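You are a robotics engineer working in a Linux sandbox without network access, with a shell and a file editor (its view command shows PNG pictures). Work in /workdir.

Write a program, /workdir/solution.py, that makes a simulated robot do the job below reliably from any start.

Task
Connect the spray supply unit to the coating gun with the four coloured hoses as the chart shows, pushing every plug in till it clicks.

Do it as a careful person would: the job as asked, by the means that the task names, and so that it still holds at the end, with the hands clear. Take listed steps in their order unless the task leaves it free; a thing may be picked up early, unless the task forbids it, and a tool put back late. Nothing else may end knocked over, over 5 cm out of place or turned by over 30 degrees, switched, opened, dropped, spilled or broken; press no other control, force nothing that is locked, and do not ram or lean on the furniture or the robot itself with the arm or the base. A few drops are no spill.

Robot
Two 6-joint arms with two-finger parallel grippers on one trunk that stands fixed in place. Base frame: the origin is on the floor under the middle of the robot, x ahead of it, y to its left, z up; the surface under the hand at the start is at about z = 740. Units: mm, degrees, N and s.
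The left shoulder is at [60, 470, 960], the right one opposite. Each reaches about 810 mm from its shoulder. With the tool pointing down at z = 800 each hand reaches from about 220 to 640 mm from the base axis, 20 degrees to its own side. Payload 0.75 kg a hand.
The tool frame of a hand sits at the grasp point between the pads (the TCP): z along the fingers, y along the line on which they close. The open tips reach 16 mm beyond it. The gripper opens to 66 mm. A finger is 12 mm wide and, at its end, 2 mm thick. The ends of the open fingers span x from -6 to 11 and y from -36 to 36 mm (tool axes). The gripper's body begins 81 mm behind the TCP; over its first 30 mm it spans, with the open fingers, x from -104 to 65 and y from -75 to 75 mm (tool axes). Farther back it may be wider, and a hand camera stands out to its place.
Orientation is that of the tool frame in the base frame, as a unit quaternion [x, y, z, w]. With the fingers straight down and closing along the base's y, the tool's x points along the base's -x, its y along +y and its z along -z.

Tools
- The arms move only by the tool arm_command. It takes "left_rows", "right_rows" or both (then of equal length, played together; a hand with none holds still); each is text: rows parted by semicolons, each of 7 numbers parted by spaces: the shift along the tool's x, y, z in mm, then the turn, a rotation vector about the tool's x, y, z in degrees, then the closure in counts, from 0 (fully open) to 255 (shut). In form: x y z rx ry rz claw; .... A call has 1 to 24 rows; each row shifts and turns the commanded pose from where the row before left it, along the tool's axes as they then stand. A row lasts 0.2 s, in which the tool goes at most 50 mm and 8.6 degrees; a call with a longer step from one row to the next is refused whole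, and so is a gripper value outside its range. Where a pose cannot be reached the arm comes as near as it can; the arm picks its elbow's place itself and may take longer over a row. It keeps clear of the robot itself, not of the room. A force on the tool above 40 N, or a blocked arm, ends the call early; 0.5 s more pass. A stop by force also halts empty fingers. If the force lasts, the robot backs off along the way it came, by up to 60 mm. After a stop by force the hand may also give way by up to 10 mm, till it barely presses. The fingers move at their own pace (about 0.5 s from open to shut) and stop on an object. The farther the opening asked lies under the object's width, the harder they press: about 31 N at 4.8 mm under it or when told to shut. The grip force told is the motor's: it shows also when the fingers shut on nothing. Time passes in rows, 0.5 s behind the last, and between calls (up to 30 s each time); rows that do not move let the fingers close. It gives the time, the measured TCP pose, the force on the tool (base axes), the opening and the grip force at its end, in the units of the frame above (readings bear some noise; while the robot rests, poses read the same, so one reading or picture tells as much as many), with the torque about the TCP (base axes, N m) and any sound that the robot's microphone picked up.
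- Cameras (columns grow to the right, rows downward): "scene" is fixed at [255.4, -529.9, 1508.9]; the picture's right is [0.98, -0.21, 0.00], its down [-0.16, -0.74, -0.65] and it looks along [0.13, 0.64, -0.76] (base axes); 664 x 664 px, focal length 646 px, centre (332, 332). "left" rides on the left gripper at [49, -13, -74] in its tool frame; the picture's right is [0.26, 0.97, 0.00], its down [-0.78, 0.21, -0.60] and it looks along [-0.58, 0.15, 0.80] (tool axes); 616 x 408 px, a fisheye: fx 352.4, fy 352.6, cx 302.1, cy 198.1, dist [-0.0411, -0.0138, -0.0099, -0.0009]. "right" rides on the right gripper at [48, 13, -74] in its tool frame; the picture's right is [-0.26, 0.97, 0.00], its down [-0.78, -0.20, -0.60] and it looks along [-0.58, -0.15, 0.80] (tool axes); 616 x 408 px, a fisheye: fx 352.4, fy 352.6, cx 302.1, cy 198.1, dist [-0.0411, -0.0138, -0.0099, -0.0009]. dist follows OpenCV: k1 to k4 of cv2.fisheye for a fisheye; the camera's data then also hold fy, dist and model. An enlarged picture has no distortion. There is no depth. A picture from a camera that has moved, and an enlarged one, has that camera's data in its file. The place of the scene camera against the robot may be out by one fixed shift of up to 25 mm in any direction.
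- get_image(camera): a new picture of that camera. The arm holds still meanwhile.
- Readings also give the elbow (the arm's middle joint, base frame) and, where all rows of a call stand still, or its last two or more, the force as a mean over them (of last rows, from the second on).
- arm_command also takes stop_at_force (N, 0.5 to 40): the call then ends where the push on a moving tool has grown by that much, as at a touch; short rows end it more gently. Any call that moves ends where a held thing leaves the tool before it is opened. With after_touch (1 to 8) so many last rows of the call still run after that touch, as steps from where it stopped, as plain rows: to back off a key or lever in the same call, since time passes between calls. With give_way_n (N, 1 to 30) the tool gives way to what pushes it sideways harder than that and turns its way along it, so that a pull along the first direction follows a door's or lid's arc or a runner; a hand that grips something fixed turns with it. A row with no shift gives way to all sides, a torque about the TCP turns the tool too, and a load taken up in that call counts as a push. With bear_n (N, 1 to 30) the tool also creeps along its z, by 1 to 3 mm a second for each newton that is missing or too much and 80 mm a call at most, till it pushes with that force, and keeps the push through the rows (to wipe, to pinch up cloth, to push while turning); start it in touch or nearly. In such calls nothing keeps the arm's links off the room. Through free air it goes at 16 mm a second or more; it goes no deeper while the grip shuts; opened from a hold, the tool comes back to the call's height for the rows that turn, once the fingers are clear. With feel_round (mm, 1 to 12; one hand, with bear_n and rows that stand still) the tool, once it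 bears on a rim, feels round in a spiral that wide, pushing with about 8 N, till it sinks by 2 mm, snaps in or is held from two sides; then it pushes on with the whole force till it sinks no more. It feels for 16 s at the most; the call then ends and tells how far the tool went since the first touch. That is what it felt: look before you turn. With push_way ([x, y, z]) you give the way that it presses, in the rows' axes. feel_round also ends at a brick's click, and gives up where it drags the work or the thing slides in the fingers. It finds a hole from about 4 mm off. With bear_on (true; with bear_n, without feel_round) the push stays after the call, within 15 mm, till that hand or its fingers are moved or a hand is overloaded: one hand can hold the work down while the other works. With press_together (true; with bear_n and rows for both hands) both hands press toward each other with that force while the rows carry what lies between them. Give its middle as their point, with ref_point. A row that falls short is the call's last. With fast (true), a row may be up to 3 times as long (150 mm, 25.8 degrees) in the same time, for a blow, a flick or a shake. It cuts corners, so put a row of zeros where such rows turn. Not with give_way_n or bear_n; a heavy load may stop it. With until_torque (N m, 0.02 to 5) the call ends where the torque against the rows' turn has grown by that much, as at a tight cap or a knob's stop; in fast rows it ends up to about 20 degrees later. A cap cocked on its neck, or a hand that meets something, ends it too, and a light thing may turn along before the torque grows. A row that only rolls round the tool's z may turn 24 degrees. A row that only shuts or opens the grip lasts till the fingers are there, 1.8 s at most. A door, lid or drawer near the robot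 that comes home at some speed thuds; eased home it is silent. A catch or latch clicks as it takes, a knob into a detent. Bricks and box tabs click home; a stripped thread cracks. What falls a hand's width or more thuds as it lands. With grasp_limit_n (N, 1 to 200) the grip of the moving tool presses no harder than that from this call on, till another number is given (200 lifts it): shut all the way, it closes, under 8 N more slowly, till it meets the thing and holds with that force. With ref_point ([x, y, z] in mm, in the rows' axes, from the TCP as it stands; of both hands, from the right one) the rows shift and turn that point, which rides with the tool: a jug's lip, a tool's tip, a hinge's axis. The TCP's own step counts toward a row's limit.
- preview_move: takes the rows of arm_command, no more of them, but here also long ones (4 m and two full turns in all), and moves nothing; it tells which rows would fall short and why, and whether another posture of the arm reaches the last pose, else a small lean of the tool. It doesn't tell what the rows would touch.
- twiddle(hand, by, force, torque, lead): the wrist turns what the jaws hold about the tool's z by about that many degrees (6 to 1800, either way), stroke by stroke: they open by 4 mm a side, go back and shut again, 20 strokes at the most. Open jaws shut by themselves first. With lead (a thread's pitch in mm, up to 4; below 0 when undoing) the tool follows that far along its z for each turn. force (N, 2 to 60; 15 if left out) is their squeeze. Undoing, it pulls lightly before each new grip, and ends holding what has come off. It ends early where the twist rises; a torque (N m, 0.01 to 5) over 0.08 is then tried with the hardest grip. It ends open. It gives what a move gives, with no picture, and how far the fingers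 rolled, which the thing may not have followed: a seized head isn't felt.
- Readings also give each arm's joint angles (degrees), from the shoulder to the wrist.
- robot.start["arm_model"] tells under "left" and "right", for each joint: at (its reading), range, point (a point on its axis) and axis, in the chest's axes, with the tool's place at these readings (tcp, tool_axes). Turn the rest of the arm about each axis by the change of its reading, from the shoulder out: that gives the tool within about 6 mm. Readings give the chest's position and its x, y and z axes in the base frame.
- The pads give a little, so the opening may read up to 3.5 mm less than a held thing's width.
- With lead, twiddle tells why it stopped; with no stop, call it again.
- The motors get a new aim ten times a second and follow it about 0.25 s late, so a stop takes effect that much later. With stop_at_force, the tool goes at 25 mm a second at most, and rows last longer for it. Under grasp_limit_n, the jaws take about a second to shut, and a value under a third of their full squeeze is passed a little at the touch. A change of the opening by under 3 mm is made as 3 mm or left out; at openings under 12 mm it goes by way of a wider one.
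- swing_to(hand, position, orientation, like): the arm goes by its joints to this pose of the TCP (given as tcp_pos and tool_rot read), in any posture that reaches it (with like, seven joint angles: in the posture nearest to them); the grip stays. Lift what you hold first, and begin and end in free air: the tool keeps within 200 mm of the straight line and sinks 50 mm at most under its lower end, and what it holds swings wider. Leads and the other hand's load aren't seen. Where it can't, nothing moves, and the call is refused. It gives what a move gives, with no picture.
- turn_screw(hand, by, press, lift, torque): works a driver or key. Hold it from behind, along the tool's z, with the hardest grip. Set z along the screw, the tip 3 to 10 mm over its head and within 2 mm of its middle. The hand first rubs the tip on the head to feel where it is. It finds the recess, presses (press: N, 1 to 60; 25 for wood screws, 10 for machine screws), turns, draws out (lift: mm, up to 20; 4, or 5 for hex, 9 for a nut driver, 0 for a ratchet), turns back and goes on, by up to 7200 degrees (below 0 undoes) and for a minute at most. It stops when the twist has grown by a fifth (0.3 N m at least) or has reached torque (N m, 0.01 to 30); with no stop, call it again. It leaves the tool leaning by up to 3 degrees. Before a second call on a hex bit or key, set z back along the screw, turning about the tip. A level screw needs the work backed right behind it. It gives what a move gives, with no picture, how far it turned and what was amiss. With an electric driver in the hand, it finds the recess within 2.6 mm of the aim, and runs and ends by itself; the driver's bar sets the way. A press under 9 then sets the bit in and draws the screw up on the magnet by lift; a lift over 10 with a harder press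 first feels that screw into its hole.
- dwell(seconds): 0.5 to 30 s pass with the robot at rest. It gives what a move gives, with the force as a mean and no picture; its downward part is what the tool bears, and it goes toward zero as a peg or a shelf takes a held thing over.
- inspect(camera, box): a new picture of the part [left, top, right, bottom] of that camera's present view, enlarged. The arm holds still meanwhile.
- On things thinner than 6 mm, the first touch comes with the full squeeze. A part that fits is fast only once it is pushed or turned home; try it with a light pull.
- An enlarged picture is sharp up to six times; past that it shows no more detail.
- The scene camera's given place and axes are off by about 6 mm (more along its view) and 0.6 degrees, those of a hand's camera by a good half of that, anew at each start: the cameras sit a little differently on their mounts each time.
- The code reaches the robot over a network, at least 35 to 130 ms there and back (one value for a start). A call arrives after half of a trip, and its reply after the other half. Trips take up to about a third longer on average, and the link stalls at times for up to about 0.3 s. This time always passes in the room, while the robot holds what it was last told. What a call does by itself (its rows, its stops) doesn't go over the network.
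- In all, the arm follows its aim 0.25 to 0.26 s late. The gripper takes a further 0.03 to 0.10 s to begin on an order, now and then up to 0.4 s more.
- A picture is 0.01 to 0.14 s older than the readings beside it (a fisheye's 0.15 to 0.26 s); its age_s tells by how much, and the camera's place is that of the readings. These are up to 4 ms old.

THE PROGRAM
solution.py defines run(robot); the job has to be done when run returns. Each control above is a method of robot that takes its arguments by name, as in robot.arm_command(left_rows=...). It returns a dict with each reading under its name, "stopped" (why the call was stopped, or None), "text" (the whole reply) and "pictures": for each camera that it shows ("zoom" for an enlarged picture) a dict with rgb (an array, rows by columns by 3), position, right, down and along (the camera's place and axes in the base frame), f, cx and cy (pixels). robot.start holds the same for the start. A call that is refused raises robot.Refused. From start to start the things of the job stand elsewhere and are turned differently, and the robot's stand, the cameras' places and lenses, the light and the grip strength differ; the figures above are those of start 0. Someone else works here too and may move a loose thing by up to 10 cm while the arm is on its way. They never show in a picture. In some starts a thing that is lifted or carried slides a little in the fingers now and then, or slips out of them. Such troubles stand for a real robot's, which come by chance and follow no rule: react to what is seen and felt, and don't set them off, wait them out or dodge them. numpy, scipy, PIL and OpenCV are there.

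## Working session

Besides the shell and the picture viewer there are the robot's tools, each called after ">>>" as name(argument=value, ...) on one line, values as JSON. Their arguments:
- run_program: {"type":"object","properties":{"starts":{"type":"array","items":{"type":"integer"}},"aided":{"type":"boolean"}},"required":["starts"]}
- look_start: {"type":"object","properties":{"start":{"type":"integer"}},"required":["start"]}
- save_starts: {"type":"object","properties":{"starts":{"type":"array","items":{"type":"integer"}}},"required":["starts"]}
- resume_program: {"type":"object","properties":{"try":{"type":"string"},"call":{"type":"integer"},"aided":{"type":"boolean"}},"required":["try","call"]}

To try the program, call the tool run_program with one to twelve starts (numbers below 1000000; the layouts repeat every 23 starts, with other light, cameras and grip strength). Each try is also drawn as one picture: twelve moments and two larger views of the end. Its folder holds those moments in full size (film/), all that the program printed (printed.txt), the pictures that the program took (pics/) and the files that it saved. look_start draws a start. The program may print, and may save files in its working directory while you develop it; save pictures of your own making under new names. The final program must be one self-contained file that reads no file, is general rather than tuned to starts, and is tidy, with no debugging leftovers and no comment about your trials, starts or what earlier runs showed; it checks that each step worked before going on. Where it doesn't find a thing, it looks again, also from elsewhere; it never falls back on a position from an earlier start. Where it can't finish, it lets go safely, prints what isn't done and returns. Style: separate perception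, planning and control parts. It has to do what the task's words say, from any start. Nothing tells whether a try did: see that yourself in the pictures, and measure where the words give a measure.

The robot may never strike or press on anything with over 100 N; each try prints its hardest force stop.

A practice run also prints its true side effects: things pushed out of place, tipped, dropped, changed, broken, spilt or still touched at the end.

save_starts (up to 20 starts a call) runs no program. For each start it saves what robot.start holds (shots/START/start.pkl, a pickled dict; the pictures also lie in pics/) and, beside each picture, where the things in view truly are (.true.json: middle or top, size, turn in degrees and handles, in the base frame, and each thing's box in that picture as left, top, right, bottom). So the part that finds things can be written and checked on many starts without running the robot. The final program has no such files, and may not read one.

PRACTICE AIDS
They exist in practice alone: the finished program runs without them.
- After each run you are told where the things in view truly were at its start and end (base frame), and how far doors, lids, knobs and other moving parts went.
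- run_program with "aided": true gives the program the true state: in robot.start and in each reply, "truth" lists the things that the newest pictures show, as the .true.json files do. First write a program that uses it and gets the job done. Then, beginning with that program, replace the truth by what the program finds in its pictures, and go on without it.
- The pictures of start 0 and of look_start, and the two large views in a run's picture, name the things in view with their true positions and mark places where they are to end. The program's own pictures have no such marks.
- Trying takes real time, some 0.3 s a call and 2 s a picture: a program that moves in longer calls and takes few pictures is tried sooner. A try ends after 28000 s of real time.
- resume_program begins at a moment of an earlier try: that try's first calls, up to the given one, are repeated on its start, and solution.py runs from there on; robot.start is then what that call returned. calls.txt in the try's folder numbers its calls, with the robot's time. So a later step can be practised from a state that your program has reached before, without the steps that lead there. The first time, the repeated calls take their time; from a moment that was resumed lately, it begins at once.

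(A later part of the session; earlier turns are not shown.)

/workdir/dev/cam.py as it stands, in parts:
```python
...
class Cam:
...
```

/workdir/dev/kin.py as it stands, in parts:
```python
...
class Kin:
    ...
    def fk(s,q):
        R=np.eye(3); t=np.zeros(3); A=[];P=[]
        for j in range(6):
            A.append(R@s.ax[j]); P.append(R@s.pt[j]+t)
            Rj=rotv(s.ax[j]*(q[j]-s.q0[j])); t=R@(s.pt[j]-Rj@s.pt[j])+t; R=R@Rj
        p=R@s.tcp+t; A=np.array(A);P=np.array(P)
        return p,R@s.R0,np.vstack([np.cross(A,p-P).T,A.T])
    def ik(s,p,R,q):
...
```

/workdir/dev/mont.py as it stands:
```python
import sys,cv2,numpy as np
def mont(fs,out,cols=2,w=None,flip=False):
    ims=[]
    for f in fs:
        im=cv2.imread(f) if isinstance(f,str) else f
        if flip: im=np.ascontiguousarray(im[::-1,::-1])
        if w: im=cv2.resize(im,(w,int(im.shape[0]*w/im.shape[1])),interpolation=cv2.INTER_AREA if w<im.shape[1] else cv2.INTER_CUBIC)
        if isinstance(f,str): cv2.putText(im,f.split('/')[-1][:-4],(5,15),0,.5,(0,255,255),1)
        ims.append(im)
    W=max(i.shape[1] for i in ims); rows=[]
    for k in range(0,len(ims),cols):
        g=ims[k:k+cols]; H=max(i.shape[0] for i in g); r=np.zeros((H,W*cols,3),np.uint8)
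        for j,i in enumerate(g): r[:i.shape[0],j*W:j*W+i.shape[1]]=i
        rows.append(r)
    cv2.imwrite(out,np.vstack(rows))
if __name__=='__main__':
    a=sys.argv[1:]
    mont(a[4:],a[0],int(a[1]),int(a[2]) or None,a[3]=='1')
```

View /workdir/tmp/m.png

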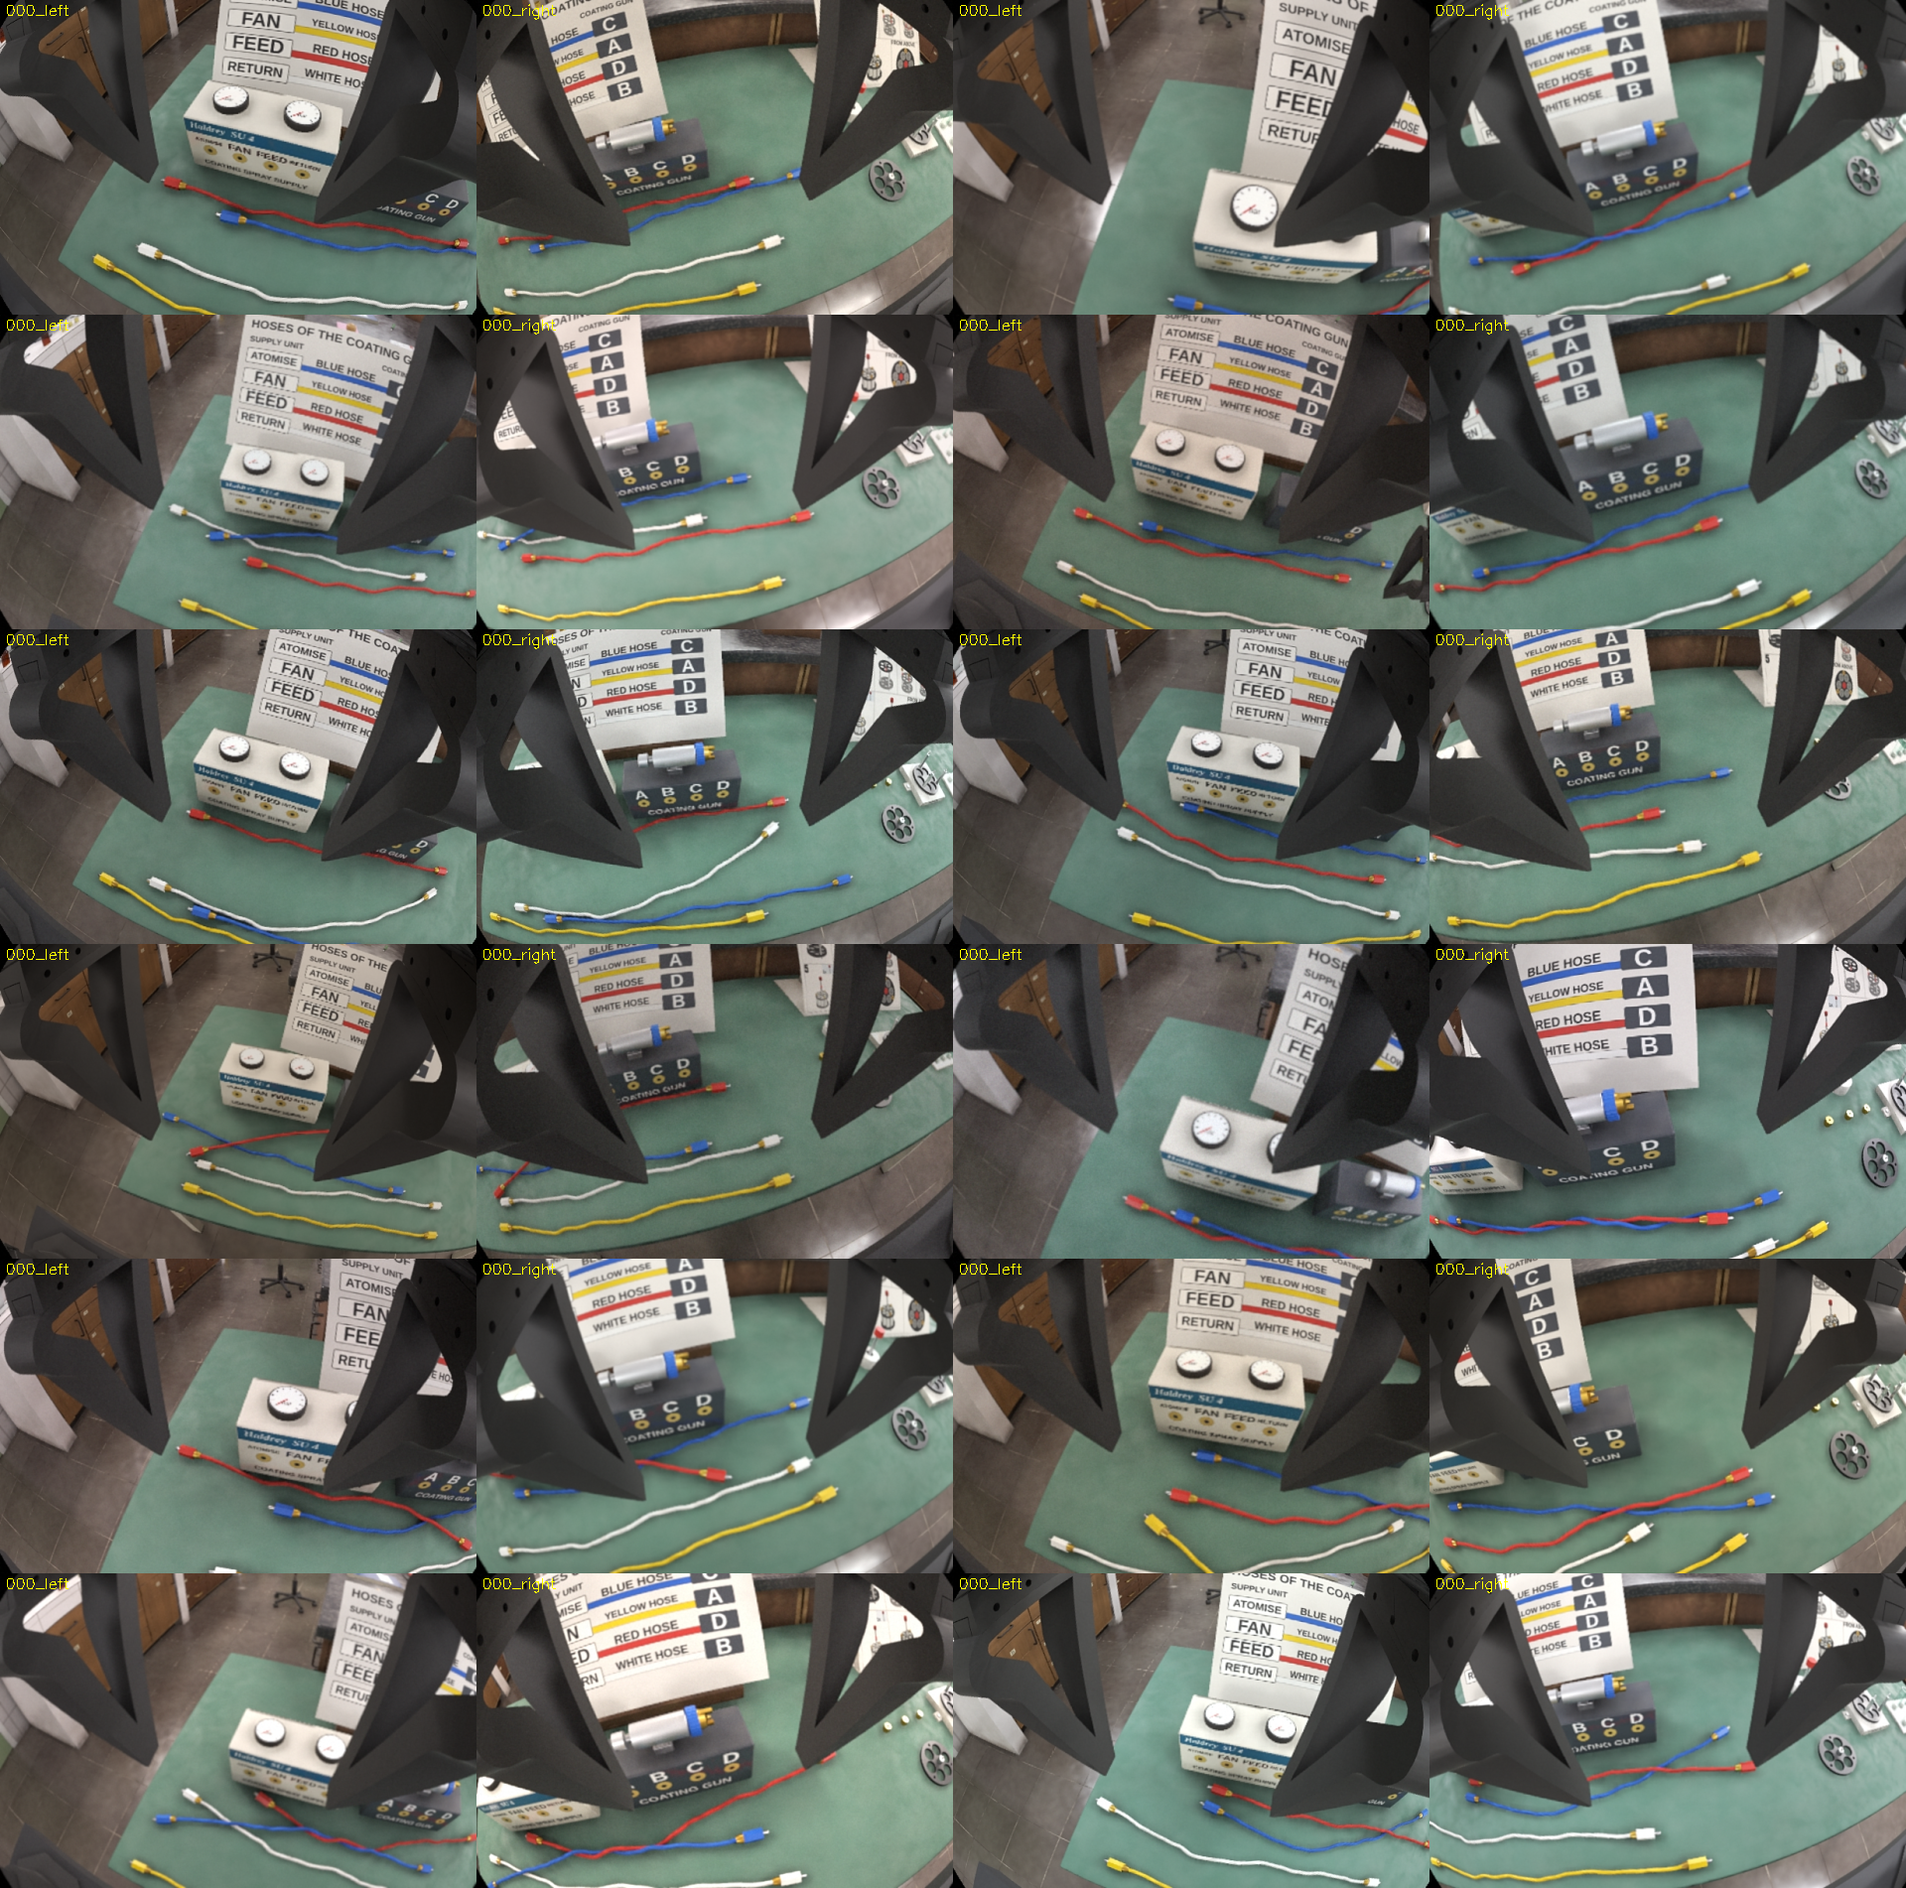

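```bash
cd /workdir; cat > dev/base.py <<'EOF'
import pickle, time
from scipy.optimize import least_squares
np.set_printoptions(suppress=True, linewidth=200, precision=2)
def tool_rot(yaw, pitch, roll=0):
    return Rot.from_euler('ZXY', [yaw, roll, -pitch], degrees=True).as_matrix() @ np.diag([-1.0, 1.0, -1.0])
LOG=[]
UP=np.radians([.2,.64,.65,.15,.2,.15]); DN=np.radians([-.2,-1.7,-.4,-.15,-.25,-.15])
class Arm:
    def __init__(s, robot, side):
        s.r, s.side = robot, side; s.K=Kin(robot.start,side)
        s.read(robot.start); s.p,s.R=s.pm.copy(),s.Rm.copy(); s.claw=0; s.qc=s.q.copy()
        s.up,s.dn=UP.copy(),DN.copy()
    def read(s,rep):
        s.rep=rep
        s.pm = np.array(rep[s.side + '_tcp_pos']); s.Rm = Rot.from_quat(rep[s.side + '_tool_rot']).as_matrix()
        s.q,_=s.K.ik(s.pm,s.Rm,np.radians(np.array(rep[s.side+'_joint angles'])[Kin.J]))
    def go(s, p, R=None, step=40, still=1, say=True, **kw):
        p = np.array(p, float)
        if R is None: R=s.R
        rv = Rot.from_matrix(s.R.T @ R).as_rotvec()
        n = max(1, int(np.ceil(max(np.linalg.norm(p - s.p) / step, np.degrees(np.linalg.norm(rv)) / 8))))
        rows = []; Rk = s.R
        for k in range(n):
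            d = Rk.T @ (p - s.p) / n
            rows.append(' '.join('%.3f' % v for v in [*d, *np.degrees(rv / n)]) + ' %d' % s.claw)
            Rk = Rk @ Rot.from_rotvec(rv / n).as_matrix()
        rows += ['0 0 0 0 0 0 %d' % s.claw] * still
        rep = s.r.arm_command(**{s.side + '_rows': ';'.join(rows)}, **kw)
        s.p, s.R = p, R; s.read(rep); s.qc,e=s.K.ik(p,R,s.q)
        if say: print(s.side[0], 'cmd',p, 'pm', s.pm, 'lag', np.degrees(s.qc-s.q), 'F',rep[s.side + '_force'], 'open',rep[s.side+'_opening'],rep[s.side+'_gripper_force'], rep['t'], rep['stopped'] or '')
        LOG.append((s.side,p,R,{k:v for k,v in rep.items() if k not in('pictures','truth')}))
        return rep
    def settle(s,p,R,tries=3,tol=1.0,step=40):
        p=np.array(p,float)
        for k in range(tries):
            qt,e=s.K.ik(p,R,s.q); dq=qt-s.q; q0=s.q.copy()
            lag=np.where(dq>0,s.up,s.dn); small=np.abs(dq)<np.radians(.06)
            lag=np.where(small,np.clip(s.qc-s.q,s.dn*.7+s.up*.3,s.dn*.3+s.up*.7),lag)
            pc,Rc,_=s.K.fk(qt+lag); s.go(pc,Rc,step=step,say=False)
            mv=s.q-q0; l=s.qc-s.q
            s.up=np.where(mv>np.radians(.1),.5*s.up+.5*l,s.up); s.dn=np.where(mv<-np.radians(.1),.5*s.dn+.5*l,s.dn)
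            err=s.pm-p; print('  settle',s.side[0],p,'err',err,Rot.from_matrix(s.Rm@R.T).as_rotvec(degrees=True),'lag',np.degrees(l),s.rep[s.side+'_force'],s.rep['stopped'] or '')
            if np.linalg.norm(err)<tol: break
    def grip(s,claw,n=3,**kw):
        s.claw=claw; return s.go(s.p,still=n,**kw)
    def pic(s,box=None):
        r=s.r.get_image(camera=s.side) if box is None else s.r.inspect(camera=s.side,box=box)
        d=r['pictures'][s.side if box is None else 'zoom']
        LOG.append(('pic',s.side,{k:v for k,v in d.items()},{k:v for k,v in s.rep.items() if k not in('pictures','truth')},r.get('truth')))
        return Cam(d)
EOF
cat > dev/exp1.py <<'EOF'
def run(robot):
  try:
    L, R = Arm(robot, 'left'), Arm(robot, 'right')
    # many views of the faces
    for p,o in [((350,250,900),(0,10,0)),((400,250,830),(0,20,0)),((400,200,830),(-20,20,0)),((380,150,830),(20,20,0)),((400,100,830),(0,20,-25)),((330,330,860),(-30,10,0)),((400,250,830),(0,20,25)),((380,230,900),(0,0,0)),((400,250,830),(0,20,0))]:
        L.settle(p,tool_rot(*o),2); L.pic()
    # top view of a plug
    L.settle((302,370,830),tool_rot(90,-20),1); L.pic(); L.pic([200,100,400,300])
    L.settle((302,290,830),tool_rot(90,15),2); L.pic()
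    L.grip(128)
    L.settle((302,315,790),tool_rot(90,15),2); L.pic()
    L.settle((302,340,768),tool_rot(90,15),2); L.pic()
    for p,o in [((350,-20,900),(0,10,0)),((400,-20,830),(0,20,0)),((400,20,830),(0,20,30)),((380,-100,830),(30,20,0)),((330,-40,860),(-10,10,0)),((400,-20,830),(0,20,0))]:
        R.settle(p,tool_rot(*o),2); R.pic()
    for c in [64,128,160,192,255,0]:
        R.grip(c); R.pic()
  finally:
    pickle.dump(LOG,open('log.pkl','wb'))
EOF
cat dev/kin.py dev/cam.py dev/base.py dev/exp1.py > solution.py
```

```text
(no output)
```

>>> run_program(starts=[0,23], aided=true)

```text
start 0: the program ran to its end; ended at 64 s after 70 calls; force stops 0; side effects: none; picture: runs/006_start0/film.png
truly, at the start (base frame, mm): blue spray hose middle [459.0, 17.0, 744.0]; blue hose plug middle [479.0, 273.0, 747.0], turned -5.0 degrees; blue hose plug middle [439.0, -240.0, 747.0], turned 176.0 degrees; yellow spray hose middle [299.0, 88.0, 744.0]; yellow hose plug middle [302.0, 345.0, 747.0], turned -1.0 degrees; yellow hose plug middle [296.0, -169.0, 747.0], turned 179.0 degrees; red spray hose middle [431.0, 92.0, 744.0]; red hose plug middle [444.0, 348.0, 747.0], turned 2.0 degrees; red hose plug middle [408.0, -164.0, 747.0], turned 177.0 degrees; white spray hose middle [401.0, 160.0, 746.0]; white hose plug middle [369.0, 415.0, 748.0], turned -178.0 degrees; white hose plug middle [468.0, -86.0, 748.0], turned 19.0 degrees
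truly, at the end (base frame, mm): blue spray hose middle [459.0, 17.0, 744.0]; blue hose plug middle [479.0, 273.0, 747.0], turned -5.0 degrees; blue hose plug middle [439.0, -240.0, 747.0], turned 176.0 degrees; yellow spray hose middle [299.0, 88.0, 744.0]; yellow hose plug middle [302.0, 345.0, 747.0], turned -1.0 degrees; yellow hose plug middle [296.0, -169.0, 747.0], turned 179.0 degrees; red spray hose middle [431.0, 92.0, 744.0]; red hose plug middle [444.0, 348.0, 747.0], turned 2.0 degrees; red hose plug middle [408.0, -164.0, 747.0], turned 177.0 degrees; white spray hose middle [401.0, 160.0, 746.0]; white hose plug middle [369.0, 415.0, 748.0], turned -178.0 degrees; white hose plug middle [468.0, -86.0, 748.0], turned 19.0 degrees; hose chart middle [753.0, 54.0, 885.0], turned -88.0 degrees; brass basket nut middle [512.0, -370.0, 746.0], turned 90.0 degrees; brass basket nut middle [512.0, -425.0, 746.0], turned 90.0 degrees; basket top plate middle [402.0, -450.0, 752.0], turned -90.0 degrees
 5.9] 
  settle l [302. 340. 768.] err [-0.2  1.4 -0.4] [ 0.36  0.1  -0.15] lag [-0.17 -1.21  0.38 -0.03 -0.09  0.1 ] [10.1, -8.5, -9.0] 
  settle r [350. -20. 900.] err [-0.3 -2.5  2.3] [-0.03  0.24  0.34] lag [-0.01  1.21  0.13 -0.41 -0.35  0.62] [2.3, 5.1, 6.3] 
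  settle r [350. -20. 900.] err [-0.3 -1.5  0.8] [0.   0.13 0.  ] lag [ 0.3   1.24 -0.79 -0.41 -0.27  0.27] [-11.2, -22.1, -2.5] 
  settle r [400. -20. 830.] err [-1.1 -0.9 -1.2] [-0.15  0.42  0.21] lag [-0.04  1.1   0.2  -0.74 -0.33  0.68] [1.3, 4.1, 6.0] 
  settle r [400. -20. 830.] err [ 0.4 -0.5 -0.7] [ 0.13 -0.15 -0.09] lag [ 0.24  0.33 -0.92 -0.37  0.23  0.18] [-0.5, -2.7, -1.5] 
  settle r [400.  20. 830.] err [0.2 4.3 4.2] [ 0.66  0.23 -0.19] lag [-0.2  -1.74  0.54 -0.65 -0.43  0.41] [12.0, 19.4, -7.1] 
  settle r [400.  20. 830.] err [0.5 2.2 2.5] [ 0.39 -0.15 -0.1 ] lag [-0.23 -0.85  0.45 -0.37 -0.2   0.02] [9.0, 15.4, -3.1] 
  settle r [ 380. -100.  830.] err [0.1 1.  3.2] [ 0.45 -0.13 -0.29] lag [-0.17 -1.34  0.27 -0.51  0.23  0.03] [10.8, 15.6, -8.2] 
  settle r [ 380. -100.  830.] err [-0.3 -0.4 -0.9] [-0.05  0.07  0.24] lag [-0.    1.05 -0.1  -0.61  0.21  0.56] [-0.7, 0.6, 4.1] 
  settle r [330. -40. 860.] err [-0.5  0.1 -1. ] [-0.32 -0.34  0.18] lag [-0.03  0.94 -0.62  0.25  0.2  -0.08] [-9.6, -18.7, -0.6] 
  settle r [330. -40. 860.] err [ 0.5 -0.1 -0.8] [ 0.01  0.2  -0.48] lag [-0.04 -1.72 -0.2  -0.19  0.    0.1 ] [4.2, 9.9, -4.3] 
  settle r [400. -20. 830.] err [ 0.2 -2.2 -0.6] [-0.13  0.19 -0.6 ] lag [ 0.04  1.07 -0.61 -0.52 -0.2  -0.04] [-12.7, -17.4, 3.4] 
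  settle r [400. -20. 830.] err [ 1.6  0.1 -0.4] [-0.09  0.08 -0.13] lag [ 0.22  0.72  0.04 -0.47 -0.42  0.32] [-11.2, -18.4, 2.1] 
r cmd [400.57 -19.32 822.95] pm [401.7 -19.5 829.6] lag [ 0.18  0.68  0.09 -0.35 -0.38  0.33] F [-4.8, -8.6, 3.9] open 49.0 0.1 55.9 
r cmd [400.57 -19.32 822.95] pm [401.6 -19.6 829.5] lag [ 0.18  0.7   0.03 -0.34 -0.35  0.31] F [-2.5, -4.9, 3.9] open 33.0 0.1 57.4 
r cmd [400.57 -19.32 822.95] pm [401.6 -19.6 829.3] lag [ 0.2   0.74 -0.08 -0.37 -0.18  0.19] F [-3.9, -7.1, 2.6] open 24.9 0.1 59.1 
r cmd [400.57 -19.32 822.95] pm [401.5 -19.5 829.1] lag [ 0.18  0.71 -0.08 -0.36 -0.17  0.17] F [-3.1, -6.3, 2.4] open 16.0 0.0 60.7 
r cmd [400.57 -19.32 822.95] pm [401.5 -19.4 829. ] lag [ 0.18  0.69 -0.05 -0.36 -0.17  0.16] F [-2.7, -5.7, 2.3] open 0.0 24.3 62.2 
r cmd [400.57 -19.32 822.95] pm [401.5 -19.1 828.4] lag [ 0.16  0.59  0.   -0.36 -0.12  0.25] F [1.7, 4.4, 4.2] open 66.1 0.0 64.1

start 23: the program ran to its end; ended at 64 s after 67 calls; force stops 0; side effects: none; picture: runs/006_start23/film.png
truly, at the start (base frame, mm): blue spray hose middle [459.0, 17.0, 744.0]; blue hose plug middle [479.0, 273.0, 747.0], turned -5.0 degrees; blue hose plug middle [439.0, -240.0, 747.0], turned 176.0 degrees; yellow spray hose middle [299.0, 88.0, 744.0]; yellow hose plug middle [302.0, 345.0, 747.0], turned -1.0 degrees; yellow hose plug middle [296.0, -169.0, 747.0], turned 179.0 degrees; red spray hose middle [431.0, 92.0, 744.0]; red hose plug middle [444.0, 348.0, 747.0], turned 2.0 degrees; red hose plug middle [408.0, -164.0, 747.0], turned 177.0 degrees; white spray hose middle [401.0, 160.0, 746.0]; white hose plug middle [369.0, 415.0, 748.0], turned -178.0 degrees; white hose plug middle [468.0, -86.0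, 748.0], turned 19.0 degrees
truly, at the end (base frame, mm): blue spray hose middle [459.0, 17.0, 744.0]; blue hose plug middle [479.0, 273.0, 747.0], turned -5.0 degrees; blue hose plug middle [439.0, -240.0, 747.0], turned 176.0 degrees; yellow spray hose middle [299.0, 88.0, 744.0]; yellow hose plug middle [302.0, 345.0, 747.0], turned -1.0 degrees; yellow hose plug middle [296.0, -169.0, 747.0], turned 179.0 degrees; red spray hose middle [431.0, 92.0, 744.0]; red hose plug middle [444.0, 348.0, 747.0], turned 2.0 degrees; red hose plug middle [408.0, -164.0, 747.0], turned 177.0 degrees; white spray hose middle [401.0, 160.0, 746.0]; white hose plug middle [369.0, 415.0, 748.0], turned -178.0 degrees; white hose plug middle [468.0, -86.0, 748.0], turned 19.0 degrees; hose chart middle [753.0, 54.0, 885.0], turned -88.0 degrees; brass basket nut middle [512.0, -370.0, 746.0], turned 90.0 degrees; brass basket nut middle [512.0, -425.0, 746.0], turned 90.0 degrees; basket top plate middle [402.0, -450.0, 752.0], turned -90.0 degrees
, -3.5, 6.5] 
  settle l [302. 315. 790.] err [1.  0.6 0.6] [ 0.27  0.04 -0.32] lag [ 0.17  0.9   0.78 -0.28 -0.81  0.45] [2.6, -1.7, 6.3] 
  settle l [302. 340. 768.] err [ 0.6  0.3 -0.7] [-0.22 -0.01  0.08] lag [-0.03  0.84  0.66 -0.51 -0.34  0.54] [2.4, -4.1, 5.9] 
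  settle r [350. -20. 900.] err [-0.8 -2.1  0.2] [-0.21  0.24 -0.25] lag [-0.13  0.89  0.27 -0.26 -0.45  0.03] [3.3, 4.8, 6.8] 
  settle r [350. -20. 900.] err [-1.3 -0.4 -0.4] [0.1  0.02 0.12] lag [ 0.13  1.04 -0.96 -0.26  0.03 -0.15] [-11.4, -20.8, -1.5] 
  settle r [400. -20. 830.] err [-0.3  2.2  3.3] [ 0.54 -0.17  0.21] lag [-0.25  1.09 -0.23 -0.34  0.09  0.19] [2.1, 4.2, 6.4] 
  settle r [400. -20. 830.] err [ 0.2  0.1 -1.1] [ 0.04 -0.15 -0.23] lag [-0.25  0.81 -0.32 -0.05  0.35 -0.29] [-5.9, -10.3, 2.7] 
  settle r [400.  20. 830.] err [1.5 1.6 2.9] [ 0.15  0.1  -0.07] lag [-0.13 -1.72  0.44 -0.3  -0.62  0.19] [12.9, 20.2, -5.6] 
  settle r [400.  20. 830.] err [0.5 1.5 1.4] [ 0.35 -0.21  0.12] lag [ 0.15 -0.93  0.22 -0.37 -0.04  0.19] [8.1, 12.4, -2.4] 
  settle r [ 380. -100.  830.] err [1.6 0.2 2.6] [ 0.25  0.03 -0.05] lag [ 0.06 -1.51  0.41 -0.74  0.07  0.55] [8.3, 11.9, -8.9] 
  settle r [ 380. -100.  830.] err [ 0.   1.4 -0.3] [ 0.07 -0.04  0.39] lag [ 0.11  0.72  0.45 -0.68 -0.07  0.39] [-2.8, -4.5, 2.5] 
  settle r [330. -40. 860.] err [-0.2 -0.3  0.6] [ 0.03 -0.13  0.33] lag [ 0.1   1.   -0.65  0.03  0.35  0.15] [-10.5, -20.2, -0.1] 
  settle r [400. -20. 830.] err [ 0.8 -0.9 -0.5] [-0.05  0.19 -0.36] lag [ 0.09  0.77 -0.35 -0.76 -0.36  0.21] [-12.7, -18.4, 3.1] 
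  settle r [400. -20. 830.] err [ 1.8  0.  -0.2] [ 0.13 -0.17 -0.09] lag [ 0.25 -1.72  0.41 -0.55 -0.06  0.18] [12.3, 20.9, -4.7] 
r cmd [402.09 -17.57 845.03] pm [401.8 -19.7 830.2] lag [ 0.19 -1.76  0.53 -0.41 -0.19  0.31] F [7.1, 10.5, -6.2] open 48.9 0.0 54.7 
r cmd [402.09 -17.57 845.03] pm [401.6 -20.1 830.9] lag [ 0.13 -1.65  0.44 -0.23 -0.29  0.19] F [4.7, 6.3, -5.4] open 33.0 0.0 56.4 
r cmd [402.09 -17.57 845.03] pm [401.3 -19.2 831. ] lag [ 0.12 -1.57  0.31 -0.35  0.05  0.06] F [9.3, 16.2, -4.3] open 25.0 0.0 57.9 
r cmd [402.09 -17.57 845.03] pm [401.3 -19.4 831.5] lag [ 0.07 -1.53  0.32 -0.18 -0.07 -0.04] F [4.8, 5.4, -5.6] open 16.0 0.1 59.6 
r cmd [402.09 -17.57 845.03] pm [400.8 -19.5 831.8] lag [ 0.06 -1.48  0.3  -0.31 -0.17 -0.09] F [2.2, 5.0, -5.7] open 0.0 25.2 61.3 
r cmd [402.09 -17.57 845.03] pm [401.  -19.2 832.3] lag [ 0.13 -1.45  0.39 -0.52 -0.17  0.21] F [1.2, 0.7, -4.5] open 65.9 0.0 63.3
```

```bash
cd /workdir; ls runs/006_start0/pics/*.png | wc -l; python3 dev/mont.py tmp/m.png 3 0 1 $(ls runs/006_start0/pics/*.png | sed -n '5,6p;13,18p;26,29p')
```

```text
29
```

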